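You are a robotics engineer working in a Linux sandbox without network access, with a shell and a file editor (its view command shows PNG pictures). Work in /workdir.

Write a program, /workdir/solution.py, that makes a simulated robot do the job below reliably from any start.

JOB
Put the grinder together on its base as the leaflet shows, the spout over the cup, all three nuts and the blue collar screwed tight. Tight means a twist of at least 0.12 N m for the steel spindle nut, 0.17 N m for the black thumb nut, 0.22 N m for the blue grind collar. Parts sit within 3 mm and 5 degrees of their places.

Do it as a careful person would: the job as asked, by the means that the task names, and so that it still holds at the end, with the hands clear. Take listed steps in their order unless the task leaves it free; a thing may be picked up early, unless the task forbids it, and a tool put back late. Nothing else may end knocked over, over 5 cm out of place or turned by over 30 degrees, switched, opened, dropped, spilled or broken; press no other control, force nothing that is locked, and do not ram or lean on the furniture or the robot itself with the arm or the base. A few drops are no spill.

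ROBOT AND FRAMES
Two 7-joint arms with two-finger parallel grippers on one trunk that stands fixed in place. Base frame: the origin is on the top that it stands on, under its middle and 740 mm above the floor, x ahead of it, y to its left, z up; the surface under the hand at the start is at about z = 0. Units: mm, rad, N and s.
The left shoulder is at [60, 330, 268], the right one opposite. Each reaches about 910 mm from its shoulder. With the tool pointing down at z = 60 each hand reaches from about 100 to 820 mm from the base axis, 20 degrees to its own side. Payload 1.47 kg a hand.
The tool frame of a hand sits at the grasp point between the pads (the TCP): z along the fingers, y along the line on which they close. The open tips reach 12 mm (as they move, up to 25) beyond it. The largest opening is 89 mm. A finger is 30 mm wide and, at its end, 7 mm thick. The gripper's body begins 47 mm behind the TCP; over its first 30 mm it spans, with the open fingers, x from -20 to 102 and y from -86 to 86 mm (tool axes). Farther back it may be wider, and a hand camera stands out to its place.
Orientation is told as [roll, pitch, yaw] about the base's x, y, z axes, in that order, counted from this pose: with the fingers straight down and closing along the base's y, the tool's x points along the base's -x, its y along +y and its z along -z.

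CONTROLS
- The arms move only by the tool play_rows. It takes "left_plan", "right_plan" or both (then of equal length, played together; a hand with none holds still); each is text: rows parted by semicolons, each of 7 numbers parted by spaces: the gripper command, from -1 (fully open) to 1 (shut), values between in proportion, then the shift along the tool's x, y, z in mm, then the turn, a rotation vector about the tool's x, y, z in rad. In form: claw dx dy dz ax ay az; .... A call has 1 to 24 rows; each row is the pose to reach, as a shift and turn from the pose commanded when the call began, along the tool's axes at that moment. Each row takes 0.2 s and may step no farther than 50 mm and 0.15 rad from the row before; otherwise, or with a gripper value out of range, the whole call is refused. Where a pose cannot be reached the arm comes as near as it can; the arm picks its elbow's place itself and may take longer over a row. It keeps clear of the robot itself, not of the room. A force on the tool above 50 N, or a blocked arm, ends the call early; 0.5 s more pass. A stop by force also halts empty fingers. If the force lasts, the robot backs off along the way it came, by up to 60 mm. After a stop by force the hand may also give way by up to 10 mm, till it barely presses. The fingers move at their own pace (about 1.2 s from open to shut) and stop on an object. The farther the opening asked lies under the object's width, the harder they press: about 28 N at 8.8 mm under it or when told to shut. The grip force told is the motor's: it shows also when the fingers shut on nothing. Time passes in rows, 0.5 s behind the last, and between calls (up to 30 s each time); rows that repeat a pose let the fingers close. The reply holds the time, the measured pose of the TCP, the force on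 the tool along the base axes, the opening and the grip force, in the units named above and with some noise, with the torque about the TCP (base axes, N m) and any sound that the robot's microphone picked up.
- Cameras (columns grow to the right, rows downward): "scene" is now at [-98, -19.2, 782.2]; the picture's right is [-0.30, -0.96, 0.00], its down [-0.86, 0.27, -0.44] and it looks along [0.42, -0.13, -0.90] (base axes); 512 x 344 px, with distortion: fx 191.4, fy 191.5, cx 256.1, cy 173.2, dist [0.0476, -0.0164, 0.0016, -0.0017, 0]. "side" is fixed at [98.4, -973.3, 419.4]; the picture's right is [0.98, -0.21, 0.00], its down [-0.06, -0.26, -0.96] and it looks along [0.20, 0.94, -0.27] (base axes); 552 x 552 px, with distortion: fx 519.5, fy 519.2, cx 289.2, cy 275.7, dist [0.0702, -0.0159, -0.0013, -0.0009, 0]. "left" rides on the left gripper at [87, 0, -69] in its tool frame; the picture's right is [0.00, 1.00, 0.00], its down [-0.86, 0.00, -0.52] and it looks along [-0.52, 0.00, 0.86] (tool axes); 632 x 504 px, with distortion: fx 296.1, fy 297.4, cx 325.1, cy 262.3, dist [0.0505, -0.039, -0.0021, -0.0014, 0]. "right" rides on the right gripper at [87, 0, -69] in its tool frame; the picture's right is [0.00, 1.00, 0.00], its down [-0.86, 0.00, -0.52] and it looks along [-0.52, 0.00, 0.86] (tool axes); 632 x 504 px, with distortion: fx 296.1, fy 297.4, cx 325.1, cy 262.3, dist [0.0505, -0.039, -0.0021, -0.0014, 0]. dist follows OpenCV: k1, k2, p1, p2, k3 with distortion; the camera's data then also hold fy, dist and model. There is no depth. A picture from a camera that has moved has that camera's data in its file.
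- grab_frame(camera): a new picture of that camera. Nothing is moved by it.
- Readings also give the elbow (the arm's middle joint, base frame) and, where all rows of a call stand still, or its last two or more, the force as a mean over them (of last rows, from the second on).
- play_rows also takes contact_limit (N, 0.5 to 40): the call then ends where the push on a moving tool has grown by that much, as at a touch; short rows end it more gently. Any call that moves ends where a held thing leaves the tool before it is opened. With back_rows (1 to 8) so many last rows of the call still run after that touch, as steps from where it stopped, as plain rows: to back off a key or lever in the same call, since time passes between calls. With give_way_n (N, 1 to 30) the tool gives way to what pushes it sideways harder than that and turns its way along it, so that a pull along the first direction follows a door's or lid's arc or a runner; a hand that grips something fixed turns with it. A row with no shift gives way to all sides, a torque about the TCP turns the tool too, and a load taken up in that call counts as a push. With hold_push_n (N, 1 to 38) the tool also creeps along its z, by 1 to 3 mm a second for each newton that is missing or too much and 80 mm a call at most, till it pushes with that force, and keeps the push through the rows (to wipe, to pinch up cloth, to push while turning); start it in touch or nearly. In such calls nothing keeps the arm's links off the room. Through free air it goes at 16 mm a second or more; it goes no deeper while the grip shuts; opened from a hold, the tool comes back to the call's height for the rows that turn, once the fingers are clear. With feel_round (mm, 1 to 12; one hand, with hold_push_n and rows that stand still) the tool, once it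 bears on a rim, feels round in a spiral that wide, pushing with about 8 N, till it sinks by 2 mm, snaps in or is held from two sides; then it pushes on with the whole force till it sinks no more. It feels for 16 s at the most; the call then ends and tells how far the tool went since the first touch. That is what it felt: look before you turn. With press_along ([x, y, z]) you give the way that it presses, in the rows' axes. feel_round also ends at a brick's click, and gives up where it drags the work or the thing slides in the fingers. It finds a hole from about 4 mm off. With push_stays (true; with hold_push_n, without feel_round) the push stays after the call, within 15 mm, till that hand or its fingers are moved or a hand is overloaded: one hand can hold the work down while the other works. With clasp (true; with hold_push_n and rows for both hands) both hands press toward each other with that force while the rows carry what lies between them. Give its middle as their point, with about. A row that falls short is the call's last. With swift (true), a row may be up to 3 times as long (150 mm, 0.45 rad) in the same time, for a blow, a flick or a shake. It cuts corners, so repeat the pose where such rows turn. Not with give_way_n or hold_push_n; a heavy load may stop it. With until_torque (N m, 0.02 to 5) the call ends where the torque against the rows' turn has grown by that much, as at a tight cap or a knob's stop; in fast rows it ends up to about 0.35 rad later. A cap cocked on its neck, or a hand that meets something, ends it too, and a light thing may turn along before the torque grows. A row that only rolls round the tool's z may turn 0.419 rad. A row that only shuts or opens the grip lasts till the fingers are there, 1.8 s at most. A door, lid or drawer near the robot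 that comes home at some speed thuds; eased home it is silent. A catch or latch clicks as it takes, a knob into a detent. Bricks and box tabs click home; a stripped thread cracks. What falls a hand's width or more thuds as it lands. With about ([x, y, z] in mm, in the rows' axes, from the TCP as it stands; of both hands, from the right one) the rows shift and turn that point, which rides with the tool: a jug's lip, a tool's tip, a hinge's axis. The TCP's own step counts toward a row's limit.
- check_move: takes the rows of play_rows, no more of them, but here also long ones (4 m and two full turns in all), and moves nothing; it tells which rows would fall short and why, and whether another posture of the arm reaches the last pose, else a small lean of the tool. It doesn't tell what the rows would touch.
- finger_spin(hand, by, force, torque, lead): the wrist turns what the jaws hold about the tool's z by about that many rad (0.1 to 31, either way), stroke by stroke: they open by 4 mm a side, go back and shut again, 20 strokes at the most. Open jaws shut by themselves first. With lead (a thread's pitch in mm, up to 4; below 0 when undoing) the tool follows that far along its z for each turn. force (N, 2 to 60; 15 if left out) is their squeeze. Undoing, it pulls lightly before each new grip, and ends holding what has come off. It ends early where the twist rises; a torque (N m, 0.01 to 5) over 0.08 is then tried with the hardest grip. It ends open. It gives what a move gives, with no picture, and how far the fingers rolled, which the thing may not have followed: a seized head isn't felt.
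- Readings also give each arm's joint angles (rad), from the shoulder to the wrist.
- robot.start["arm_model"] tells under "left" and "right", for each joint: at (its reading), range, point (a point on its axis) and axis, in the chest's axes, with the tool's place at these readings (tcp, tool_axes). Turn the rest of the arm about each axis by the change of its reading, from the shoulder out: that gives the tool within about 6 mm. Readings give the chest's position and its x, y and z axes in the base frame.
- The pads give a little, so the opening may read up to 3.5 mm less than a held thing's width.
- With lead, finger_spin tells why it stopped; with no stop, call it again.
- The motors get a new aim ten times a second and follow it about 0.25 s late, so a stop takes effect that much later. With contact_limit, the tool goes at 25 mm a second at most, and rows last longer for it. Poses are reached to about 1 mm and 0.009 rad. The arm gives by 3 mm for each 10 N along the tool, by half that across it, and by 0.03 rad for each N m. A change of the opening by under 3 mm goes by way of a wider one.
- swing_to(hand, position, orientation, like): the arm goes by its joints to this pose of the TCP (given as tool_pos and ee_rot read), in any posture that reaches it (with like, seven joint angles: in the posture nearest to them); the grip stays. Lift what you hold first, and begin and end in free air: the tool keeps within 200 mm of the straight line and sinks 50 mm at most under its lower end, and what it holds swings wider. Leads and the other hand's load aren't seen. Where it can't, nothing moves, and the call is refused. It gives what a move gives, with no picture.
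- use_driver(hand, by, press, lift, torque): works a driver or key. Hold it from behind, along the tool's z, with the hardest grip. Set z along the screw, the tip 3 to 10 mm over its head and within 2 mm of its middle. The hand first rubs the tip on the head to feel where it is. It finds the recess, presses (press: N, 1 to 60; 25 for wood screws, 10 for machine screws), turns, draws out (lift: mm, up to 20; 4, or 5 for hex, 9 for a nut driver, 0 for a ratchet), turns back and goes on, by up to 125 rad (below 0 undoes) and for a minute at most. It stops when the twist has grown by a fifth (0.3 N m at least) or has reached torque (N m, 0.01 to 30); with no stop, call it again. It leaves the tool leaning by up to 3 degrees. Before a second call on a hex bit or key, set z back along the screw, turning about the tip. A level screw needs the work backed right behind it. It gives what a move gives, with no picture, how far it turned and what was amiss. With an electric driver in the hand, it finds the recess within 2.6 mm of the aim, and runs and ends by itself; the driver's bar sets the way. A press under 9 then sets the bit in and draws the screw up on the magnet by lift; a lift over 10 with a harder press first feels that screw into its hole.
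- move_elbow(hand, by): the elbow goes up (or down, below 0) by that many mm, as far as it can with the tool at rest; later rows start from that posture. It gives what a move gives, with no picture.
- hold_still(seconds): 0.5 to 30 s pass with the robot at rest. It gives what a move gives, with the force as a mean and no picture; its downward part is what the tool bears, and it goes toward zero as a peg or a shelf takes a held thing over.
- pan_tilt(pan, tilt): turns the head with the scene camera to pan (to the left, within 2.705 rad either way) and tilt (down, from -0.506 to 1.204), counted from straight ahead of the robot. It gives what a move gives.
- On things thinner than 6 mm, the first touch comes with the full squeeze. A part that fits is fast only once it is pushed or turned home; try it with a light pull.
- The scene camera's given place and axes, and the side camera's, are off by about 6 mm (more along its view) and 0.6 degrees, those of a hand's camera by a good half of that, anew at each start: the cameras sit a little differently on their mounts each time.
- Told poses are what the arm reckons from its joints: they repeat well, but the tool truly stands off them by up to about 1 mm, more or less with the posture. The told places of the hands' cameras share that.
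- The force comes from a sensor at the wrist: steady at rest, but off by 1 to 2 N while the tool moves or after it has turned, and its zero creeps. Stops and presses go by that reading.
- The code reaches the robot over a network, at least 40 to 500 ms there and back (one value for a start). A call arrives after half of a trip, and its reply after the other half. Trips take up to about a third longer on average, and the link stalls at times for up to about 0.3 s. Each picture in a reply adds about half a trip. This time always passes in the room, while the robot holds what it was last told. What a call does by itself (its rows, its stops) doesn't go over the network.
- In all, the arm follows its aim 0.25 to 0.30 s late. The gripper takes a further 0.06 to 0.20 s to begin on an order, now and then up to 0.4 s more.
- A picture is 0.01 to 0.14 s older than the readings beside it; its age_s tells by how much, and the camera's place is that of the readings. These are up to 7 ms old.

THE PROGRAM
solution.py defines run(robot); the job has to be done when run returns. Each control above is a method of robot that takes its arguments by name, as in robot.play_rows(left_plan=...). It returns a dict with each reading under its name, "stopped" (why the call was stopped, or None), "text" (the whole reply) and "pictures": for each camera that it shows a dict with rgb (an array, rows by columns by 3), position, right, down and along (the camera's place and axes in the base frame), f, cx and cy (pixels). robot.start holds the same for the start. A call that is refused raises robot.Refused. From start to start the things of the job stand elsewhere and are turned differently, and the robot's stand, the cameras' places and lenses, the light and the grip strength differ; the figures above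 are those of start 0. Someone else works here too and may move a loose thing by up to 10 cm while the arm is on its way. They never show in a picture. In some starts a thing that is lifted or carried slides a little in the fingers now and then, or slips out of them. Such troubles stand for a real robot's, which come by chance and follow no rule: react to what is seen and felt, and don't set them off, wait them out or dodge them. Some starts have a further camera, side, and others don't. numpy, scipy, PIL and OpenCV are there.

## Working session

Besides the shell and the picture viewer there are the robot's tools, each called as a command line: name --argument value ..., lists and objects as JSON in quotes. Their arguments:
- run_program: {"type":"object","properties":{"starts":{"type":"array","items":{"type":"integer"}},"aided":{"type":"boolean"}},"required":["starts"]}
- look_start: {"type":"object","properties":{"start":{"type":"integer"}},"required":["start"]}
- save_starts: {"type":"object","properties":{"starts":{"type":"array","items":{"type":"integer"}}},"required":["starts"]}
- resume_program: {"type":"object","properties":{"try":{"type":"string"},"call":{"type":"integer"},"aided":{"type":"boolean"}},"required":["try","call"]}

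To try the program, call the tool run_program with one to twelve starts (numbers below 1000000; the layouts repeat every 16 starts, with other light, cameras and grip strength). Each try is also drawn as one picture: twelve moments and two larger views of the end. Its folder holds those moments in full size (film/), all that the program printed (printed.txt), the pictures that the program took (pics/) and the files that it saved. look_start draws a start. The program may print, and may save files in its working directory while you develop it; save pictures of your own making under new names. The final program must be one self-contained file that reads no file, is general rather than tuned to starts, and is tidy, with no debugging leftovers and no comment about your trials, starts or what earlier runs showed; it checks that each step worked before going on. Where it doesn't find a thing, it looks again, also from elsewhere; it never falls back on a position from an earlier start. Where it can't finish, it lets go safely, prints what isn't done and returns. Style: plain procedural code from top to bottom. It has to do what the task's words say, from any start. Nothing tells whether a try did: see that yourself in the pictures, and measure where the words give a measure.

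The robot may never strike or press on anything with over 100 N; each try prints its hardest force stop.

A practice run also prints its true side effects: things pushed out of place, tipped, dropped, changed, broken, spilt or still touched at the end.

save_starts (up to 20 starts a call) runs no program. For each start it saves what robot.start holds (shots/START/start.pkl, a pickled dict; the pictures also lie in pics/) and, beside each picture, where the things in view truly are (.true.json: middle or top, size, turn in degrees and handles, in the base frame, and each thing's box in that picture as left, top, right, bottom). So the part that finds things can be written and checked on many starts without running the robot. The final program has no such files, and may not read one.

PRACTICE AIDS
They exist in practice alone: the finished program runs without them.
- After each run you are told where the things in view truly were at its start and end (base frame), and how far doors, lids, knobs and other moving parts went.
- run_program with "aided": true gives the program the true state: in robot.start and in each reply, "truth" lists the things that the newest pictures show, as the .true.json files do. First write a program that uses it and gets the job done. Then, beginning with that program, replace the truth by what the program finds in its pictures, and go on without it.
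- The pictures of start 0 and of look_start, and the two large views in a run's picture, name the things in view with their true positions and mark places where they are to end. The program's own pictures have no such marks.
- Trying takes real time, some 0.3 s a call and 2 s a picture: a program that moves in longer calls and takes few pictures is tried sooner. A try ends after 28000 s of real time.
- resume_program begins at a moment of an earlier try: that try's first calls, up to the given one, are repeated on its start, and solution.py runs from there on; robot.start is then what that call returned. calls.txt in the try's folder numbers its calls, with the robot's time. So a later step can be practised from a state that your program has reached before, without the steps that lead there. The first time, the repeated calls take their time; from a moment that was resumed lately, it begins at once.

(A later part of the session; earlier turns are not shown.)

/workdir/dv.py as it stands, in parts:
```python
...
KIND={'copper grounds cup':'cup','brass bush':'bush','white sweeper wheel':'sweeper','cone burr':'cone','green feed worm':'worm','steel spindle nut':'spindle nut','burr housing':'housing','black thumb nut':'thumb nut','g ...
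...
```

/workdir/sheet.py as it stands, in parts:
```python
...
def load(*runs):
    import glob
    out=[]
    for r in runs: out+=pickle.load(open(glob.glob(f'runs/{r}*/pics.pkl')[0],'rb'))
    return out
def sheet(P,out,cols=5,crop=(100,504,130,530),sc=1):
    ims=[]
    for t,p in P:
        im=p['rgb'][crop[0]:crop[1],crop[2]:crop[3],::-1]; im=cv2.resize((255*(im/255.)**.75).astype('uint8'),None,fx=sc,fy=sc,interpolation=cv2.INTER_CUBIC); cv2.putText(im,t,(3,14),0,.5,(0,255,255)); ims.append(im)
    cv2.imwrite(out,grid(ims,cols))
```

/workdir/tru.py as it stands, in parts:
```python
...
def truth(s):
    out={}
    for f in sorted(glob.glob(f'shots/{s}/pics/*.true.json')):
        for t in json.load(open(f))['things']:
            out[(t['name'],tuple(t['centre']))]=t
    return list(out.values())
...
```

```bash
cd /workdir && cat dv.py sheet.py t_base.py t_cal2.py && cat devlib.py && cat exp.py
```

```text
import glob,pickle,json,os,time
exec(open('/workdir/src/1_head.py').read()); exec(open('/workdir/src/2_vision.py').read())
for f in ('3_find',):
    if os.path.exists(f'/workdir/src/{f}.py'): exec(open(f'/workdir/src/{f}.py').read())
np.set_printoptions(precision=2,suppress=True,linewidth=220)
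from vp import grid as tile
from sheet import load
from tru import truth
KIND={'copper grounds cup':'cup','brass bush':'bush','white sweeper wheel':'sweeper','cone burr':'cone','green feed worm':'worm','steel spindle nut':'spindle nut','burr housing':'housing','black thumb nut':'thumb nut','grey ring burr':'ring','blue grind collar':'collar','red throat seal':'seal','clear bean hopper':'hopper','yellow finger guard':'guard','black hopper lid':'lid'}
def tpose(t):
    c=np.array(t['centre'][:2],float); yaw=0
    if 'housing' in t['name']: yaw=np.radians(t['yaw']+90); c=c+22*unit(yaw)
    return upright(c,0,wrap(yaw))
def overlay(pic,model,pose,size=300,pad=12,label=''):
    C,seen=model(to_local(pose,pic['eye'])); u=project(pic,to_world(pose,C))[seen]
    lo,hi=u.min(0)-pad,u.max(0)+pad; c=(lo+hi)/2; k=size/(hi-lo).max()
    A=np.array([[k,0,size/2-k*c[0]],[0,k,size/2-k*c[1]]]); im=cv2.warpAffine(pic['image'][...,::-1],A,(size,size),flags=cv2.INTER_CUBIC)
    im=(255*(im/255.)**.7).astype('uint8')
    for v in np.round(u*k+A[:,2]).astype(int):
        if 0<=v.min() and v.max()<size: im[v[1],v[0]]=(255,0,255)
    cv2.putText(im,label,(2,11),0,.4,(0,255,255)); return im
def bundle(x,views,prior,spans=(3,2,1.5,1.5,1.5),eps=None):
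    """views(x) -> list of (pic, world curves, seen); prior: sigma for each number"""
    x=np.array(x,float); x0=x.copy(); prior=np.array(prior,float); free=np.flatnonzero(prior)
    for span in spans:
        V=views(x); U=[project(p,C) for p,C,s in V]; E=[nearest_edges(v[0],u,span) for v,u in zip(V,U)]; S=[v[2]&in_frame(v[0],u) for v,u in zip(V,U)]
        J=[]
        for i in free:
            y=x.copy(); y[i]+=prior[i]*.003
            J.append(np.concatenate([((project(p,C)-u)*e[0]).sum(-1)[s] if C.shape[:2]==u.shape[:2] else np.zeros(s.sum()) for (p,C,_),u,e,s in zip(views(y),U,E,S)])/.003)
        J=np.array(J).T; off,cl,ln=[np.concatenate([e[k][s] for e,s in zip(E,S)]) for k in(1,2,3)]; miss=off; ch=(x-x0)[free]/prior[free]
        for sc in span*np.array([1,.6,.4,.3,.3]):
            W=J.T*(cl*ln/(1+(miss/sc)**2)**2); st=np.linalg.solve(W@J+np.eye(len(free)),W@off-ch); miss=off-J@st
        x[free]+=st*prior[free]
    return x,np.average(cl*np.exp(-(miss/.9)**2),weights=ln)
import pickle,sys,cv2,numpy as np
from vp import grid
def load(*runs):
    import glob
    out=[]
    for r in runs: out+=pickle.load(open(glob.glob(f'runs/{r}*/pics.pkl')[0],'rb'))
    return out
def sheet(P,out,cols=5,crop=(100,504,130,530),sc=1):
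    ims=[]
    for t,p in P:
        im=p['rgb'][crop[0]:crop[1],crop[2]:crop[3],::-1]; im=cv2.resize((255*(im/255.)**.75).astype('uint8'),None,fx=sc,fy=sc,interpolation=cv2.INTER_CUBIC); cv2.putText(im,t,(3,14),0,.5,(0,255,255)); ims.append(im)
    cv2.imwrite(out,grid(ims,cols))
from ef import *
import pickle,os,time
from vp import grid
CELL=3.
def mesh(x0,x1,y0,y1,cell): return np.stack(np.meshgrid(np.arange(x0,x1,cell),np.arange(y0,y1,cell),indexing='ij'),-1)
def lift(xy,z): return np.concatenate([xy,np.broadcast_to(z,xy.shape[:-1])[...,None]],-1)
def unit(a): return np.array([np.cos(a),np.sin(a)])
def find_base(p):
    xy=mesh(0,750,-600,600,CELL); img=p['rgb'].astype(np.float32)
    top,foot=[sample(img,project(p,lift(xy,z))) for z in(78,15)]
    white=np.median(foot[:170,100:300].reshape(-1,3),0)
    def navy(c):
        c=c/white; return np.clip((c[...,2]-c[...,0])/(c.sum(-1)+.3)/.07,0,1)*(c[...,1]<.75)
    m=np.minimum(navy(top),navy(foot))-.4
    k=mesh(-120,121,-120,121,CELL); best=(-1,)
    for a in np.arange(0,np.pi,.04):
        out=np.maximum(abs(k@unit(a))-50,abs(k@unit(a+np.pi/2))-85)
        ker=(out<0)*1.-(out>=0)*(out<12)
        s=cv2.filter2D(m,-1,(ker/(out<0).sum()).astype(np.float32)); i=np.unravel_index(s.argmax(),s.shape)
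        best=max(best,(s[i],a,*xy[i]))
    s,a,x,y=best
    k=mesh(75,110,-25,26,5).reshape(-1,2)
    def dark(a): return np.median(sample(img,project(p,lift((np.array([x,y])-k[:,:1]*unit(a)+k[:,1:]*unit(a+np.pi/2))[None],10)))/white)
    d=[dark(a),dark(a+np.pi)]
    if d[1]<d[0]: a-=np.pi
    return s,x,y,np.degrees(a),d,m
if __name__=='__main__':
  ims=[]
  for s in sorted(int(x) for x in os.listdir('shots')):
    p=pickle.load(open(f'shots/{s}/start.pkl','rb'))['pictures']['scene']; t=time.time()
    r=find_base(p); print(s,np.round(r[:4],2),np.round(r[4],2),round(time.time()-t,2)); ims.append(np.dstack([((r[5]+.4)*255).astype('uint8')[::-1,::-1]]*3))
  cv2.imwrite('v/a.png',grid(ims,5))
import dv
from dv import *
exec(open('t_cal.py').read().split('ims=')[0].replace('from dv import *',''))
names='hx hy top round fr so sr st pr pz tr tz'.split()
d0=[50,85,78,5,24,66,3,98,4,130,3,143]
def setd(d):
    dv.BOX_HALF=np.array(d[:2]); dv.BOX_TOP=d[2]; dv.BOX_ROUND=d[3]; dv.STUD_OFFSET=d[5]
    OUTLINE['spindle']=[(0,d[2]),(d[4],d[2]),(d[4],84),(d[8],84),(d[8],d[9]),(d[10],d[9]),(d[10],d[11]),(0,d[11])]
    OUTLINE['stud']=[(0,d[2]),(d[6],d[2]),(d[6],d[7]),(0,d[7])]
def run(keys):
    def views(x):
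        setd(x[:12]); out=[]
        for j,k in enumerate(keys):
            y=x[12+12*j:24+12*j]
            for p in sets[k]:
                C,s=bare_base_edges(to_local(y,p['eye'])); out.append((remount(p,y[6:]),to_world(y,C),s))
        return out
    x,q=bundle(np.r_[d0,np.concatenate([X[k] for k in keys])],views,np.r_[[2]*12,np.tile(SL,len(keys))])
    print(keys,dict(zip(names,x[:12].round(2).tolist())),q)
    for j,k in enumerate(keys): print('  ',k,x[12+12*j:24+12*j]*np.r_[1,1,1,1,1,57.3,1,1,1,1e3,1e3,1e3])
run(['0r']); run(['8r']); run(['8l']); run(['0r','8r','8l'])
for p in sets['0r']: print(p['eye'],end=' ')
import numpy as np, os, time, pickle
from scipy.spatial.transform import Rotation as Rot
np.set_printoptions(precision=2,suppress=True,linewidth=200)
R0=np.diag([-1.,1,-1])
def Rof(e): return Rot.from_euler('xyz',e).as_matrix()@R0
def eof(R): return Rot.from_matrix(R@R0).as_euler('xyz')
CAM=np.array([87.,0,-69])
G={'grip':{'left':-1,'right':-1},'pics':[]}
def init(robot):
    G['robot']=robot; G['st']=robot.start; G['t0']=time.time(); G['truth']=robot.start.get('truth')
    for h in ('left','right'):
        G['grip'][h]=1 if robot.start[h+'_gripper_force']>10 else claw(robot.start[h+'_finger_gap'])
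def call(name,**k):
    r=getattr(G['robot'],name)(**k)
    if 'clock' in r: G['st']=r
    return r
def pos(h): return np.array(G['st'][h+'_tool_pos'])
def rot(h): return Rof(G['st'][h+'_ee_rot'])
def claw(gap): return float(np.clip(1-2*gap/88.8,-1,1))
def tip(gap): return 12+np.sqrt(55**2-(gap/2-9)**2)-42.04
def extra(r):
    keys=('clock','left_','right_','chest','head pan')
    return ' | '.join(l for l in r['text'].split('\n') if not l.startswith(keys))
def show(h,tag=''):
    s=G['st']
    print(f"{tag} t={s['clock']} rt={time.time()-G['t0']:.0f} p={s[h+'_tool_pos']} e={s[h+'_ee_rot']} F={s[h+'_force']} T={s[h+'_torque']} gap={s[h+'_finger_gap']} gf={s[h+'_gripper_force']} q={s[h+'_joint angles']} stop={s['stopped']} :: {extra(s)} {list(s.get('pictures',{}))}")
def rows(h,rs,**k):
    return call('play_rows',**{h+'_plan':'; '.join(' '.join('%.4f'%v for v in r) for r in rs)},**k)
def move(h,p,R=None,gap=None,step=40,rest=1,**k):
    if gap is not None: G['grip'][h]=claw(gap)
    c=rot(h); d=c.T@(np.array(p,float)-pos(h))
    w=Rot.from_matrix(c.T@R).as_rotvec() if R is not None else np.zeros(3)
    n=int(max(1,np.ceil(np.linalg.norm(d)/step),np.ceil(np.linalg.norm(w)/0.14)))
    if n>22:
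        move(h,pos(h)+c@d/2,c@Rot.from_rotvec(w/2).as_matrix(),step=step,rest=0,**k)
        return move(h,p,R,step=step,rest=rest,**k)
    return rows(h,[[G['grip'][h],*(d*f),*(w*f)] for f in list(np.arange(1,n+1)/n)+[1]*rest],**k)
def grip(h,gap,n=2):
    G['grip'][h]=claw(gap)
    return rows(h,[[G['grip'][h],0,0,0,0,0,0]]*n)
def swing(h,p,e,like=None):
    return call('swing_to',hand=h,position=[float(x) for x in p],orientation=[float(x) for x in e],like=[float(x) for x in (like if like is not None else G['st'][h+'_joint angles'])])
def snap(c,tag=''):
    r=call('grab_frame',camera=c)
    p=dict(r['pictures'][c]); p['st']={k:v for k,v in G['st'].items() if k not in('pictures','text','arm_model')}; p['cam']=c; p['keys']=list(r)
    if r.get('truth'): G['truth']=r['truth']
    G['pics'].append((tag,p))
    return p
def save(): pickle.dump(G['pics'],open('pics.pkl','wb'))
def find(n,i=0): return [t for t in G['truth'] if t['name']==n][i]
def check(h,poses):
    c=rot(h); p0=pos(h)
    rs=[[G['grip'][h],*(c.T@(np.array(p,float)-p0)),*Rot.from_matrix(c.T@R).as_rotvec()] for p,R in poses]
    return call('check_move',**{h+'_plan':'; '.join(' '.join('%.4f'%v for v in r) for r in rs)})['text']
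import cv2
from scipy.optimize import least_squares
SH={'left':np.array([60,330.]),'right':np.array([60,-330.])}
def wrap(a): return (a+np.pi)%(2*np.pi)-np.pi
def azim(h,p): d=np.array(p[:2])-SH[h]; return np.arctan2(d[1],d[0])
def like(h,p,yaw):
    s=1 if h=='right' else -1; az=azim(h,p); r=np.linalg.norm(np.array(p[:2])-SH[h])
    return [s*az,np.interp(r,[150,370,700],[-.8,-.25,1.0]),0,np.interp(r,[150,370,700],[2.9,2.4,.9]),0,1.0,wrap(s*(az-yaw)-np.pi)]
def goto(h,p,yaw,R=None):
    return swing(h,p,[0,0,wrap(yaw)] if R is None else eof(R),like(h,p,yaw))
def Rc(p): return Rot.from_matrix(np.c_[p['right'],p['down'],p['along']]).as_matrix()
def fix(p,m):
    R=Rc(p); q=dict(p); q['position']=p['position']+R@m[:3]; R=R@Rot.from_rotvec(m[3:6]).as_matrix()
    q['right'],q['down'],q['along']=R.T; return q
def project(p,X):
    X=X-p['position']; d=X@p['along']
    x=X@p['right']/d; y=X@p['down']/d
    k1,k2,p1,p2,k3=p['dist']; r=x*x+y*y; g=1+k1*r+k2*r*r
    return np.stack([p['cx']+p['f']*(x*g+2*p1*x*y+p2*(r+2*x*x)), p['cy']+p['fy']*(y*g+p1*(r+2*y*y)+2*p2*x*y)],-1)
def sample(img,u):
    u=u.astype(np.float32)
    return cv2.remap(img,u[...,0],u[...,1],cv2.INTER_CUBIC,borderMode=cv2.BORDER_REPLICATE)
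def search(p,X,T,rng):
    u=project(p,X); t=project(p,X+T*.1)-u; t/=np.linalg.norm(t,axis=1)[:,None]; n=np.c_[-t[:,1],t[:,0]]
    s=np.arange(-rng-1,rng+1.01,.25)
    img=p['rgb'].astype(np.float32)
    v=sum(sample(img,u[:,None]+s[None,:,None]*n[:,None]+k*t[:,None]) for k in(-1,0,1))/3
    g=np.linalg.norm(v[:,4:]-v[:,:-4],axis=2); s=s[2:-2]
    i=np.clip(g.argmax(1),1,len(s)-2); a=np.arange(len(i))
    d=(g[a,i-1]-g[a,i+1])/(2*(g[a,i-1]-2*g[a,i]+g[a,i+1])-1e-6)
    off=s[i]+np.clip(d,-1,1)*.25
    ok=(g[a,i]>8)&(abs(off)<rng)&(u[:,0]>3)&(u[:,0]<628)&(u[:,1]>3)&(u[:,1]<500)
    return u+n*off[:,None],n,ok
def circ(c,r,z,a): return np.c_[c[0]+r*np.cos(a),c[1]+r*np.sin(a),z+0*a],np.c_[-np.sin(a),np.cos(a),0*a]
def cylsil(c,r,z0,z1,eye,n=8):
    d=eye[:2]-c; ph=np.arctan2(d[1],d[0]); w=np.arccos(r/max(np.linalg.norm(d),r+.01))
    zs=np.linspace(z0,z1,n)
    X=np.vstack([np.c_[np.tile(c+r*np.array([np.cos(ph+s*w),np.sin(ph+s*w)]),(n,1)),zs] for s in(1,-1)])
    return X,np.tile([0,0,1.],(2*n,1))
def basemodel(b,p):
    R=Rot.from_euler('z',b[2]).as_matrix(); o=np.array([b[0],b[1],0]); eye=R.T@(p['position']-o)
    E=[]; ph=np.arctan2(eye[1],eye[0]); a=np.linspace(-1.1,1.1,24)
    E.append(circ((0,0),23.8,84,ph+np.pi+a*1.3)); E.append(circ((0,0),23.8,80,ph+a*.8))
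    for s in(1,-1):
        c=np.array([0,s*66]); E.append(cylsil(c,3.1,84,94,eye))
    E.append(cylsil(np.zeros(2),3.9,104,125,eye))
    X=np.vstack([e[0] for e in E]); T=np.vstack([e[1] for e in E])
    return X@R.T+o,T@R.T
def calib(P,b):
    x=np.r_[np.zeros(6),b]
    for rng in(10,6,4,3,2,2):
        obs=[]
        for p in P:
            q=fix(p,x[:6]); obs.append(search(q,*basemodel(x[6:],q),rng))
        def res(x):
            out=[]
            for p,(u,n,ok) in zip(P,obs):
                q=fix(p,x[:6]); X,T=basemodel(x[6:],q); out.append(((project(q,X)-u)*n).sum(1)[ok])
            return np.r_[np.concatenate(out),x[:6]/np.r_[3,3,3,.005,.005,.005]]
        r=least_squares(res,x,loss='cauchy',f_scale=rng/5,x_scale='jac',max_nfev=15); x=r.x
    print('calib',np.median(abs(r.fun)),x*[1,1,1,1e3,1e3,1e3,1,1,57.3])
    return x
def fine(h,p,R,n=2,tol=.35):
    for i in range(n+1):
        move(h,p,R)
        if np.linalg.norm((pos(h)-p)[:2])<tol: break
def brief(h,tag):
    s=G['st']; print(f"{tag} t={s['clock']} p={s[h+'_tool_pos']} F={s[h+'_force']} T={s[h+'_torque']} gap={s[h+'_finger_gap']} gf={s[h+'_gripper_force']} ::",' | '.join(l[:260] for l in extra(s).split(' | ') if 'joints allow' not in l))
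def D(y): return Rof([0,0,y])
def pick(h,name,yaw,dia,tipz,i=0):
    c=np.array(find(name,i)['centre']); grip(h,min(88,dia+16))
    goto(h,[c[0],c[1],200],yaw); snap(h,'hi '+name)
    c=np.array(min((t for t in G['truth'] if t['name']==name),key=lambda t:np.linalg.norm(t['centre']-c))['centre'])
    move(h,np.array([c[0],c[1],110])-D(yaw)@[60,0,0],D(yaw)); snap(h,'mid '+name)
    z=tipz+tip(dia)
    move(h,[c[0],c[1],110],D(yaw))
    fine(h,[c[0],c[1],z+12],D(yaw)); move(h,[c[0],c[1],z],D(yaw),step=5,contact_limit=4); brief(h,'at '+name); snap(h,'low '+name)
    grip(h,0); brief(h,'shut'); snap(h,'shut '+name)
    G['pickz']=pos(h)[2]
    move(h,[c[0],c[1],215],D(yaw)); brief(h,'lifted'); snap(h,'held '+name)
def down(h,xy,z,R,lim=5):
    move(h,[*xy,z],R,step=5,contact_limit=lim); brief(h,'down'); print('   foot z',pos(h)[2]-G['pickz'])
def park(h):
    p=pos(h); move(h,[p[0],p[1],max(p[2],300)]); goto(h,[330,SH[h][1]*1.5,330],np.sign(SH[h][1])*-1.5)
def housingmodel(b,p):
    R=Rot.from_euler('z',b[2]).as_matrix(); o=np.array([b[0],b[1],b[3]]); eye=R.T@(p['position']-o)
    ph=np.arctan2(eye[1],eye[0]); a=np.linspace(-np.pi,np.pi,40,endpoint=False)
    E=[circ((0,0),24.5,56,a),circ((0,0),29,56,ph+np.pi+a/2.2)]
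    for s in(1,-1):
        E.append(circ((0,66*s),3.5,6,a[::3]))
        for t in(1,-1): E.append((np.c_[np.full(10,13*t),s*np.linspace(35,76,10),np.full(10,6)],np.tile([0,1.,0],(10,1))))
    X=np.vstack([e[0] for e in E]); T=np.vstack([e[1] for e in E])
    d=eye-X; Q=X[:,None]+d[:,None]/np.linalg.norm(d,axis=1)[:,None,None]*np.linspace(2,120,40)[None,:,None]
    hid=((np.hypot(Q[...,0],Q[...,1])<30)&(Q[...,2]<56)).any(1)
    return X@R.T+o,T@R.T,~hid
def fithousing(P,b):
    x=np.array(b,float)
    for rng in(8,5,3,2,2):
        obs=[]
        for p in P:
            X,T,v=housingmodel(x,p); u,n,ok=search(p,X,T,rng); obs.append((u,n,ok&v))
        res=lambda x:np.concatenate([((project(p,housingmodel(x,p)[0])-u)*n).sum(1)[ok] for p,(u,n,ok) in zip(P,obs)])
        r=least_squares(res,x,loss='cauchy',f_scale=rng/5,x_scale='jac',max_nfev=15); x=r.x
    print('housing',np.median(abs(r.fun)),len(r.fun),x*[1,1,57.3,1]); return x
def screw(h,dia,lead,torque,push=3,n=11,maxit=12):
    op=claw(dia+9); G['grip'][h]=1
    for i in range(maxit):
        a=0.41
        rs=[[1,0,0,0,0,0,0]]+[[1,0,0,0,0,0,a*k] for k in range(1,n+1)]
        rows(h,rs,hold_push_n=push,until_torque=0.08); brief(h,f' stroke {i}'); print('   foot z',round(pos(h)[2]-G['pickz'],1),G['st'][h+'_ee_rot'])
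        if G['st']['stopped']: break
        rows(h,[[op,0,0,0,0,0,0]]+[[op,0,0,0,0,0,-a*k] for k in range(1,n+1)]); brief(h,' back')
    rows(h,[[1,0,0,0,0,0,0.03*k] for k in range(1,24)],until_torque=torque); show(h,'final')
    call('hold_still',seconds=.5); brief(h,'held')
    grip(h,dia+9); brief(h,'open')
def screw(h,dia,lead,torque,zmin,n=11,maxit=12,pushes=1,probe=True):
    op=claw(dia+9); G['grip'][h]=1; a=0.41; s=1 if h=='right' else -1
    for i in range(maxit):
        room=2.6-s*G['st'][h+'_joint angles'][6]; m=int(min(13,room/a))
        if m>1:
            rs=[[1,0,0,0,0,0,0]]+[[1,0,0,0 if i<pushes else lead*a*k/6.283,0,0,a*k] for k in range(1,m+1)]
            z0=pos(h)[2]
            rows(h,rs,until_torque=0.11,**({'hold_push_n':3} if i<pushes else {})); brief(h,f' stroke {i} {m}'); print('   foot z',round(pos(h)[2]-G['pickz'],1),G['st'][h+'_joint angles'][6])
            if G['st']['stopped']:
                for k in range(8):
                    rows(h,[[1,0,0,0,0,0,0.04]]*4); print('    step',G['st'][h+'_ee_rot'][2],G['st'][h+'_torque'][2])
                    if abs(G['st'][h+'_torque'][2])>torque: break
                rows(h,[[1,0,0,0,0,0,0.03*k] for k in range(1,16)],until_torque=0.05); print('    until',G['st'][h+'_ee_rot'][2],G['st'][h+'_torque'][2],G['st']['stopped'])
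                if G['st']['stopped']: break
        m=int((2.5+s*G['st'][h+'_joint angles'][6])/a); dz=min(0,pos(h)[2]-zmin-lead)
        rows(h,[[op,0,0,0,0,0,0]]+[[op,0,0,dz,0,0,-a*k] for k in range(1,m+1)])
    grip(h,dia+9); brief(h,'open')
CELL=3.
def mesh(x0,x1,y0,y1,cell): return np.stack(np.meshgrid(np.arange(x0,x1,cell),np.arange(y0,y1,cell),indexing='ij'),-1)
def lift(xy,z): return np.concatenate([xy,np.broadcast_to(z,xy.shape[:-1])[...,None]],-1)
def unit(a): return np.array([np.cos(a),np.sin(a)])
def find_base(p):
    xy=mesh(0,750,-600,600,CELL); img=p['rgb'].astype(np.float32)
    top,foot=[sample(img,project(p,lift(xy,z))) for z in(78,15)]
    white=np.median(foot[:170,100:300].reshape(-1,3),0)
    def navy(c):
        c=c/white; return np.clip((c[...,2]-c[...,0])/(c.sum(-1)+.3)/.07,0,1)*(c[...,1]<.75)
    m=np.minimum(navy(top),navy(foot))-.4
    k=mesh(-120,121,-120,121,CELL); best=(-1,)
    for a in np.arange(0,np.pi,.04):
        out=np.maximum(abs(k@unit(a))-50,abs(k@unit(a+np.pi/2))-85)
        ker=(out<0)*1.-(out>=0)*(out<12)
        s=cv2.filter2D(m,-1,(ker/(out<0).sum()).astype(np.float32)); i=np.unravel_index(s.argmax(),s.shape)
        best=max(best,(s[i],a,*xy[i]))
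    s,a,x,y=best
    k=mesh(75,110,-25,26,5).reshape(-1,2)
    def dark(a): return np.median(sample(img,project(p,lift((np.array([x,y])-k[:,:1]*unit(a)+k[:,1:]*unit(a+np.pi/2))[None],10)))/white)
    d=[dark(a),dark(a+np.pi)]
    if d[1]<d[0]: a-=np.pi
    return s,x,y,np.degrees(a),d,m
def tilted(yaw,t): return D(yaw)@Rot.from_rotvec([0,t,0]).as_matrix()
def polar(h,az,r): s=1 if h=='right' else -1; return SH[h]+r*unit(s*az)
def view(h,az,r,z=330,t=.3):
    p=polar(h,np.radians(az),r); yaw=azim(h,p)+np.pi
    try: goto(h,[*p,z],yaw,tilted(yaw,t)); return True
    except Exception as e: print('refused',h,az,r,e)
def short(t): return ' | '.join(l[:230] for l in t.split('\n'))
def run(robot):
    init(robot)
    s,x,y,a,_,_=find_base(robot.start['pictures']['scene']); b=np.array([x,y]); back=unit(np.radians(a)); print(s,x,y,a)
    G['pics'].append(('scene',robot.start['pictures']['scene']))
    ok=lambda h,az,r:(polar(h,np.radians(az),r+63)-b)@back<390
    home={h:next(az for az in(-35,-60,-90) if ok(h,az,300)) for h in SH}
    for h in SH: view(h,home[h],300); snap(h,'survey')
    for h in SH:
        for az,r in((10,500),(50,340)):
            while not ok(h,az,r): r-=20
            if view(h,az,r): snap(h,'survey'); brief(h,'view')
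        view(h,home[h],300)
    print('rt',time.time()-G['t0'],time.time())
    if y>190 and abs(a)<20:
        call('pan_tilt',pan=-1.4,tilt=.7); call('pan_tilt',pan=1.4,tilt=.7)
    if y<-160 and abs(a)<20:
        h='left'; grip(h,40)
        for r in(170,140,120,104):
          for rel in(0,1.2,-1.2):
            p=polar(h,0.,r); yaw=np.pi+rel
            for j5 in(2.9,-2.9):
                try:
                    swing(h,[*p,110],[0,0,wrap(yaw)],[0,-.3,0,2.7,j5,-.4,wrap(rel+np.pi)])
                    print(r,rel,j5,'q',G['st'][h+'_joint angles'],G['st']['clock'],short(check(h,[([*p,26],D(yaw))])))
                    break
                except Exception as e: print(r,rel,j5,'refused',e)
        view(h,home[h],300)
        goto(h,[300,-50,260],azim(h,[300,-50])+np.pi)
        for paz in(-35,-90):
            view('right',paz,300)
            for p in((197,-354),(157,-292),(117,-244),(177,-308),(110,-223),(89,-141),(32,-178),(63,-164),(210,-340)):
                yaw=azim(h,p)+np.pi
                for rel in (0,1.5,-1.5):
                    print(paz,p,rel,short(check(h,[([*p,200],D(yaw+rel)),([*p,26],D(yaw+rel))])))
    print('rt',time.time()-G['t0'],time.time())
    save()
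```

```bash
cd /workdir && cat t_cal.py tru.py vp.py && ls runs runs/012_start2 start0/pics shots/0 shots/0/pics && cat shots/0/pics/000_scene.true.json | head -c 2500; python3 -c "
from dv import *
for s in range(16):
    T=truth(s)
    print(s,[(KIND.get(t['name'],t['name']),[round(v) for v in t['centre'][:2]]) for t in T])
"
```

```text
from dv import *
from scipy.optimize import least_squares
sets={'8r':[p for t,p in load('006') if t=='cal' and p['cam']=='right'],'8l':[p for t,p in load('006') if t=='cal' and p['cam']=='left'],'0r':[p for t,p in load('004') if t=='cal']}
sets={k:[develop(p) for p in v] for k,v in sets.items()}
SL=np.r_[5,5,0,0,0,.05,3,3,3,.01,.01,.01]
X={}
for k,P in sets.items():
    t=time.time(); x,q=fit(P,bare_base_edges,np.r_[350,-100,np.zeros(10)],SL,(12,8,5,3,2,1.5,1.5)); X[k]=x
    print(k,x*np.r_[1,1,1,1,1,57.3,1,1,1,1e3,1e3,1e3],q,time.time()-t,[round(p['grain'],1) for p in P])
ims=[overlay(remount(p,X[k][6:]),bare_base_edges,X[k][:6],600) for k in('8r','8l') for p in sets[k][1::2]]
cv2.imwrite('v/a.png',tile(ims[:3],3))
import json,glob,pickle,sys
def truth(s):
    out={}
    for f in sorted(glob.glob(f'shots/{s}/pics/*.true.json')):
        for t in json.load(open(f))['things']:
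            out[(t['name'],tuple(t['centre']))]=t
    return list(out.values())
if __name__=='__main__':
  for s in range(16):
    d=pickle.load(open(f'shots/{s}/start.pkl','rb'))
    print('---',s,list(d['pictures']),d['left_tool_pos'],d['right_tool_pos'],d['chest position'],d['head pan, tilt'])
    for t in sorted(truth(s),key=lambda t:t['name']):
        print('   ',t['name'],t['centre'],t['size'],t['yaw'],t['tilt'],{k:v for k,v in t.items() if k not in('name','centre','size','yaw','tilt','box','foot_top_z')})
import pickle,cv2,numpy as np,sys
def proj(p,X):
    X=np.atleast_2d(X)-p['position']
    x=X@p['right']/(X@p['along']); y=X@p['down']/(X@p['along'])
    k1,k2,p1,p2,k3=p['dist']; r=x*x+y*y; g=1+k1*r+k2*r*r
    return np.c_[p['cx']+p['f']*(x*g+2*p1*x*y+p2*(r+2*x*x)), p['cy']+p['fy']*(y*g+p1*(r+2*y*y)+2*p2*x*y)]
def grid(ims,cols):
    h=max(i.shape[0] for i in ims); w=max(i.shape[1] for i in ims)
    ims=[np.pad(i,((0,h-i.shape[0]),(0,w-i.shape[1]),(0,0))) for i in ims]
    while len(ims)%cols: ims.append(np.zeros_like(ims[0]))
    return np.vstack([np.hstack(ims[i:i+cols]) for i in range(0,len(ims),cols)])
runs:
002_start0
003_start0
004_start0
005_start14
006_start8
007_start8
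008_start8
009_start8
010_start8
012_start14
012_start2
012_start3
012_start4

runs/012_start2:
calls.txt
film
film.png
pics
pics.pkl
printed.txt
solution.py

shots/0:
pics
start.pkl

shots/0/pics:
000_left.json
000_left.png
000_left.true.json
000_right.json
000_right.png
000_right.true.json
000_scene.json
000_scene.png
000_scene.true.json
000_side.json
000_side.png
000_side.true.json

start0/pics:
000_left.json
000_left.png
000_right.json
000_right.png
000_scene.json
000_scene.png
000_side.json
000_side.png
{"time_s": 0.0, "things": [{"name": "copper grounds cup", "centre": [239.0, 116.0, 29.0], "size": [52.0, 52.0, 58.0], "yaw": 176.0, "tilt": 0, "foot_top_z": [0.0, 58.0], "box": [192, 180, 209, 197]}, {"name": "brass bush", "centre": [524.0, -392.0, 4.0], "size": [20.0, 20.0, 8.0], "yaw": -79.0, "tilt": 0, "foot_top_z": [0.0, 8.0]}, {"name": "white sweeper wheel", "centre": [323.0, -269.0, 5.0], "size": [46.0, 46.0, 10.0], "yaw": -26.0, "tilt": 0, "foot_top_z": [0.0, 10.0], "box": [275, 148, 285, 157]}, {"name": "cone burr", "centre": [190.0, -183.0, 9.0], "size": [32.0, 32.0, 18.0], "yaw": 165.0, "tilt": 0, "foot_top_z": [0.0, 18.0], "box": [268, 178, 275, 185]}, {"name": "green feed worm", "centre": [316.0, -359.0, 6.0], "size": [21.0, 21.0, 12.0], "yaw": -177.0, "tilt": 0, "foot_top_z": [0.0, 12.0]}, {"name": "burr housing", "centre": [413.0, 71.0, 28.0], "size": [158.0, 102.0, 56.0], "yaw": 13.0, "tilt": 0, "foot_top_z": [0.0, 56.0], "box": [192, 143, 216, 172]}, {"name": "grey ring burr", "centre": [302.0, 196.0, 19.0], "size": [57.0, 57.0, 38.0], "yaw": 14.0, "tilt": 0, "foot_top_z": [0.0, 38.0], "box": [172, 174, 187, 189]}, {"name": "red throat seal", "centre": [141.0, -52.0, 8.0], "size": [49.0, 49.0, 16.0], "yaw": 122.0, "tilt": 0, "foot_top_z": [0.0, 16.0],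 "box": [240, 194, 252, 206]}, {"name": "clear bean hopper", "centre": [226.0, -349.0, 34.0], "size": [58.0, 58.0, 68.0], "yaw": 78.0, "tilt": 0, "foot_top_z": [0.0, 68.0], "box": [299, 152, 314, 168]}, {"name": "yellow finger guard", "centre": [163.0, 180.0, 13.0], "size": [50.0, 50.0, 25.0], "yaw": -107.0, "tilt": 0, "foot_top_z": [0.0, 25.0], "box": [184, 206, 196, 219]}, {"name": "black hopper lid", "centre": [32.0, -178.0, 13.0], "size": [58.0, 58.0, 25.0], "yaw": 30.0, "tilt": 0, "foot_top_z": [0.0, 25.0], "box": [277, 209, 291, 224]}, {"name": "steel spindle nut", "centre": [383.0, -266.0, 7.0], "size": [21.0, 21.0, 13.0], "yaw": 75.0, "tilt": 0, "foot_top_z": [0.0, 13.0]}, {"name": "black thumb nut", "centre": [271.0, 277.0, 8.0], "size": [24.0, 24.0, 15.0], "yaw": -4.0, "tilt": 0, "foot_top_z": [0.0, 15.0], "box": [159, 191, 166, 198]}, {"name": "black thumb nut", "centre": [126.0, -168.0, 8.0], "size": [24.0, 24.0, 15.0], "yaw": 91.0, "tilt": 0, "foot_top_z": [0.0, 15.0], "box": [271, 192, 277, 199]}, {"name": "blue grind collar", "centre": [471.0, -83.0, 16.0], "size": [68.0, 68.0, 32.0], "yaw": 82.0, "tilt": 0, "foot_top_z": [0.0, 32.0], "box": [227, 130, 241, 142]}, {"name": "grind0 [('cup', [239, 116]), ('bush', [524, -392]), ('sweeper', [323, -269]), ('cone', [190, -183]), ('worm', [316, -359]), ('housing', [413, 71]), ('ring', [302, 196]), ('seal', [141, -52]), ('hopper', [226, -349]), ('guard', [163, 180]), ('lid', [32, -178]), ('spindle nut', [383, -266]), ('thumb nut', [271, 277]), ('thumb nut', [126, -168]), ('collar', [471, -83]), ('grinder base', [315, -100])]
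1 [('cup', [285, 77]), ('bush', [373, -267]), ('sweeper', [192, -248]), ('cone', [477, -137]), ('worm', [197, -354]), ('housing', [445, 132]), ('ring', [284, -259]), ('seal', [142, -27]), ('hopper', [450, -307]), ('guard', [321, 185]), ('lid', [334, -465]), ('spindle nut', [110, -223]), ('thumb nut', [395, 345]), ('thumb nut', [315, 275]), ('collar', [150, -132]), ('grinder base', [315, -100])]
2 [('cup', [470, 535]), ('bush', [114, 140]), ('sweeper', [21, 135]), ('cone', [332, -84]), ('worm', [375, 29]), ('housing', [729, 158]), ('ring', [359, 455]), ('seal', [289, 345]), ('hopper', [175, -95]), ('guard', [567, 502]), ('lid', [143, 204]), ('spindle nut', [289, -21]), ('thumb nut', [546, 375]), ('thumb nut', [473, 386]), ('collar', [499, 92]), ('leaflet', [546, -95])]
3 [('cup', [148, 594]), ('bush', [71, 226]), ('sweeper', [259, -243]), ('cone', [418, 334]), ('worm', [290, -129]), ('housing', [450, 455]), ('ring', [134, 166]), ('seal', [184, 315]), ('hopper', [97, 58]), ('guard', [251, 418]), ('lid', [209, 16]), ('spindle nut', [333, 63]), ('thumb nut', [169, 99]), ('thumb nut', [296, 356]), ('collar', [101, -36]), ('grinder base', [315, 200])]
4 [('cup', [112, -20]), ('bush', [127, -200]), ('sweeper', [366, -487]), ('cone', [192, -304]), ('worm', [652, -193]), ('housing', [305, 51]), ('ring', [410, -43]), ('seal', [74, 116]), ('hopper', [498, -115]), ('guard', [209, -115]), ('lid', [461, -428]), ('spindle nut', [412, -322]), ('thumb nut', [142, 49]), ('thumb nut', [183, -192]), ('collar', [268, -379]), ('leaflet', [635, 21])]
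5 [('cup', [464, 36]), ('bush', [341, -429]), ('sweeper', [177, -308]), ('cone', [300, -373]), ('worm', [120, -135]), ('housing', [504, 217]), ('ring', [146, -45]), ('seal', [246, 57]), ('hopper', [481, -74]), ('guard', [115, 179]), ('lid', [397, -531]), ('spindle nut', [465, -267]), ('thumb nut', [230, 336]), ('thumb nut', [259, 277]), ('collar', [392, -291]), ('grinder base', [315, -100])]
6 [('cup', [177, -45]), ('bush', [218, -325]), ('sweeper', [206, -408]), ('cone', [331, -323]), ('worm', [157, -292]), ('housing', [439, 168]), ('ring', [183, 284]), ('seal', [169, 156]), ('hopper', [309, -420]), ('guard', [286, 147]), ('lid', [474, -127]), ('spindle nut', [538, -424]), ('thumb nut', [206, 28]), ('thumb nut', [473, 18]), ('collar', [464, -277]), ('grinder base', [315, -100])]
7 [('cup', [241, -303]), ('bush', [229, 19]), ('sweeper', [533, -450]), ('cone', [360, -269]), ('worm', [297, 60]), ('housing', [450, 105]), ('ring', [235, 146]), ('seal', [467, -79]), ('hopper', [337, -400]), ('guard', [337, 172]), ('lid', [160, -435]), ('spindle nut', [534, -267]), ('thumb nut', [208, 237]), ('thumb nut', [127, -94]), ('collar', [436, -263]), ('grinder base', [315, -100])]
8 [('cup', [183, 170]), ('bush', [452, -83]), ('sweeper', [336, -272]), ('cone', [271, -296]), ('worm', [378, -362]), ('housing', [451, 119]), ('ring', [299, 95]), ('seal', [348, 339]), ('hopper', [411, -518]), ('guard', [201, 79]), ('lid', [250, -441]), ('spindle nut', [362, -422]), ('thumb nut', [243, 214]), ('thumb nut', [299, 175]), ('collar', [89, -141]), ('grinder base', [315, -100])]
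9 [('cup', [221, 344]), ('bush', [280, -28]), ('sweeper', [378, -70]), ('cone', [170, -173]), ('worm', [448, -137]), ('housing', [418, 390]), ('ring', [481, 174]), ('seal', [209, 505]), ('hopper', [272, -114]), ('guard', [380, 540]), ('lid', [453, -211]), ('spindle nut', [248, 27]), ('thumb nut', [304, 359]), ('thumb nut', [267, 283]), ('collar', [485, 49]), ('grinder base', [315, 150])]
10 [('cup', [195, 416]), ('bush', [112, 131]), ('sweeper', [402, -183]), ('cone', [63, -164]), ('worm', [244, -242]), ('housing', [433, 226]), ('ring', [140, 49]), ('seal', [481, 383]), ('hopper', [450, -292]), ('guard', [187, 184]), ('lid', [309, -151]), ('spindle nut', [250, -327]), ('thumb nut', [316, 158]), ('thumb nut', [183, 335]), ('collar', [173, -89]), ('grinder base', [315, 0])]
11 [('cup', [426, 198]), ('bush', [192, -190]), ('sweeper', [254, -455]), ('cone', [130, -132]), ('worm', [308, -391]), ('housing', [419, -11]), ('ring', [489, -228]), ('seal', [287, 115]), ('hopper', [166, -470]), ('guard', [169, 12]), ('lid', [339, -569]), ('spindle nut', [247, -372]), ('thumb nut', [157, 117]), ('thumb nut', [526, -38]), ('collar', [475, -324]), ('grinder base', [315, -200])]
12 [('cup', [257, 210]), ('bush', [406, -75]), ('sweeper', [130, 35]), ('cone', [449, -15]), ('worm', [224, -194]), ('housing', [383, 210]), ('ring', [402, -191]), ('seal', [251, 331]), ('hopper', [337, -330]), ('guard', [25, 221]), ('lid', [184, -449]), ('spindle nut', [185, -324]), ('thumb nut', [408, 54]), ('thumb nut', [273, 135]), ('collar', [296, -223]), ('grinder base', [265, -50])]
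13 [('cup', [171, -14]), ('bush', [245, 18]), ('sweeper', [475, -134]), ('cone', [309, -452]), ('worm', [465, -293]), ('housing', [565, 124]), ('ring', [71, 176]), ('seal', [116, -104]), ('hopper', [145, -437]), ('guard', [280, 289]), ('lid', [384, -260]), ('spindle nut', [489, -392]), ('thumb nut', [235, 190]), ('thumb nut', [376, 93]), ('collar', [451, -500]), ('grinder base', [315, -100])]
14 [('cup', [188, 84]), ('bush', [55, -403]), ('sweeper', [435, -332]), ('cone', [465, -241]), ('worm', [117, -244]), ('housing', [458, -2]), ('ring', [315, 2]), ('seal', [326, 101]), ('hopper', [228, -588]), ('guard', [453, 148]), ('lid', [451, -550]), ('spindle nut', [134, -159]), ('thumb nut', [467, -141]), ('thumb nut', [189, -98]), ('collar', [282, -391]), ('grinder base', [315, -200])]
15 [('cup', [84, 142]), ('bush', [210, -340]), ('sweeper', [255, -488]), ('cone', [524, -234]), ('worm', [233, -281]), ('housing', [497, 93]), ('ring', [308, 136]), ('seal', [453, -67]), ('hopper', [299, -290]), ('guard', [395, 347]), ('lid', [148, -178]), ('spindle nut', [245, -411]), ('thumb nut', [172, -53]), ('thumb nut', [354, 223]), ('collar', [410, -285]), ('grinder base', [315, -100])]
```

View /workdir/start0/pics/000_right.png

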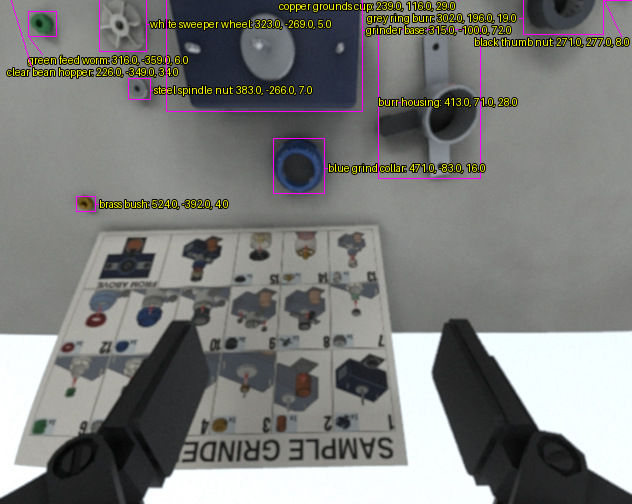

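View /workdir/start0/pics/000_side.png

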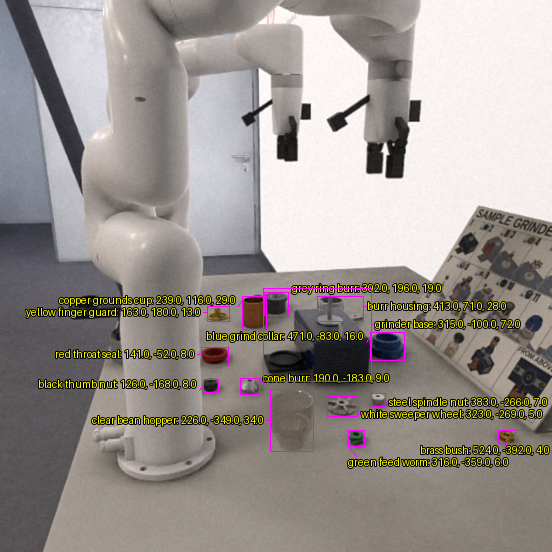

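```bash
cd /workdir && python3 -c "
from dv import *
from sheet import sheet
P=[x for x in load('012_start2','012_start14') if x[0]=='survey']
print([(p['cam'],np.round(p['position'])) for t,p in P])
sheet(P,'v/a.png',3,(0,340,0,632))
print([ (t,p.get('cam')) for t,p in load('006','008','009','010')])
print(P[0][1].keys(), P[0][1]['st'].keys())
"
```

```text
[('left', array([358., 539., 421.])), ('right', array([ 463., -260.,  478.])), ('left', array([615., 232., 421.])), ('left', array([319.,  22., 422.])), ('right', array([ 494., -253.,  422.])), ('right', array([318., -22., 422.])), ('left', array([356., 539., 421.])), ('right', array([ 356., -539.,  422.])), ('left', array([614., 232., 421.])), ('left', array([317.,  23., 421.])), ('right', array([ 614., -231.,  421.])), ('right', array([318., -23., 422.]))]
[('cal', 'right'), ('cal', 'right'), ('cal', 'right'), ('cal', 'right'), ('cal', 'left'), ('cal', 'left'), ('cal', 'left'), ('cal', 'left'), ('hi copper grounds cup', 'left'), ('mid copper grounds cup', 'left'), ('low copper grounds cup', 'left'), ('shut copper grounds cup', 'left'), ('held copper grounds cup', 'left'), ('over cup', 'left'), ('placed cup', 'left'), ('hi brass bush', 'right'), ('mid brass bush', 'right'), ('low brass bush', 'right'), ('shut brass bush', 'right'), ('held brass bush', 'right'), ('over brass bush', 'right'), ('seated brass bush', 'right'), ('placed brass bush', 'right'), ('hi white sweeper wheel', 'right'), ('mid white sweeper wheel', 'right'), ('low white sweeper wheel', 'right'), ('shut white sweeper wheel', 'right'), ('held white sweeper wheel', 'right'), ('over white sweeper wheel', 'right'), ('seated white sweeper wheel', 'right'), ('placed white sweeper wheel', 'right'), ('hi cone burr', 'right'), ('mid cone burr', 'right'), ('low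 cone burr', 'right'), ('shut cone burr', 'right'), ('held cone burr', 'right'), ('over cone burr', 'right'), ('seated cone burr', 'right'), ('placed cone burr', 'right'), ('hi green feed worm', 'right'), ('mid green feed worm', 'right'), ('low green feed worm', 'right'), ('shut green feed worm', 'right'), ('held green feed worm', 'right'), ('over green feed worm', 'right'), ('seated green feed worm', 'right'), ('placed green feed worm', 'right'), ('hi steel spindle nut', 'right'), ('mid steel spindle nut', 'right'), ('low steel spindle nut', 'right'), ('shut steel spindle nut', 'right'), ('held steel spindle nut', 'right'), ('over nut', 'right'), ('placed steel', 'right'), ('mid housing', 'left'), ('low housing', 'left'), ('low housing', 'left'), ('shut housing', 'left'), ('held housing', 'left'), ('over housing', 'left'), ('seated housing', 'left'), ('placed housing', 'left'), ('', 'scene'), ('hi black thumb nut', 'left'), ('mid black thumb nut', 'left'), ('low black thumb nut', 'left'), ('shut black thumb nut', 'left'), ('held black thumb nut', 'left'), ('over thumb', 'left'), ('placed thumb', 'left'), ('', 'scene'), ('hi black thumb nut', 'left'), ('mid black thumb nut', 'left'), ('low black thumb nut', 'left'), ('shut black thumb nut', 'left'), ('held black thumb nut', 'left'), ('over thumb', 'left'), ('placed thumb', 'left'), ('placed steel', 'right'), ('over housing', 'left'), ('placed housing', 'left'), ('', 'scene'), ('hi grey ring burr', 'left'), ('mid grey ring burr', 'left'), ('low grey ring burr', 'left'), ('shut grey ring burr', 'left'), ('held grey ring burr', 'left'), ('over ring', 'left'), ('placed ring', 'left'), ('', 'scene'), ('hi blue grind collar', 'right'), ('mid blue grind collar', 'right'), ('low blue grind collar', 'right'), ('shut blue grind collar',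 'right'), ('held blue grind collar', 'right'), ('over collar', 'right'), ('collar down', 'side'), ('stroke', 'right'), ('stroke', 'right'), ('stroke', 'right'), ('stroke', 'right'), ('stroke', 'right'), ('spun', 'right'), ('placed collar', 'right'), ('hi red throat seal', 'left'), ('mid red throat seal', 'left'), ('low red throat seal', 'left'), ('shut red throat seal', 'left'), ('held red throat seal', 'left'), ('over seal', 'left'), ('down seal', 'side'), ('placed seal', 'left'), ('hi clear bean hopper', 'right'), ('mid clear bean hopper', 'right'), ('low clear bean hopper', 'right'), ('shut clear bean hopper', 'right'), ('held clear bean hopper', 'right'), ('over hopper', 'right'), ('down hopper', 'side'), ('placed hopper', 'right'), ('hi yellow finger guard', 'left'), ('mid yellow finger guard', 'left'), ('low yellow finger guard', 'left'), ('shut yellow finger guard', 'left'), ('held yellow finger guard', 'left'), ('over guard', 'left'), ('down guard', 'side'), ('placed guard', 'left'), ('hi black hopper lid', 'right'), ('mid black hopper lid', 'right'), ('low black hopper lid', 'right'), ('shut black hopper lid', 'right'), ('held black hopper lid', 'right'), ('over lid', 'right'), ('down lid', 'side'), ('placed lid', 'right'), ('end', 'side')]
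dict_keys(['position', 'right', 'down', 'along', 'f', 'cx', 'cy', 'fy', 'dist', 'model', 'age_s', 'rgb', 'st', 'cam', 'keys']) dict_keys(['stopped', 'clock', 'left_tool_pos', 'left_ee_rot', 'left_force', 'left_torque', 'left_finger_gap', 'left_gripper_force', 'left_joint angles', 'left_elbow', 'right_tool_pos', 'right_ee_rot', 'right_force', 'right_torque', 'right_finger_gap', 'right_gripper_force', 'right_joint angles', 'right_elbow', 'chest position', 'chest axes', 'head pan, tilt', 'truth'])
```

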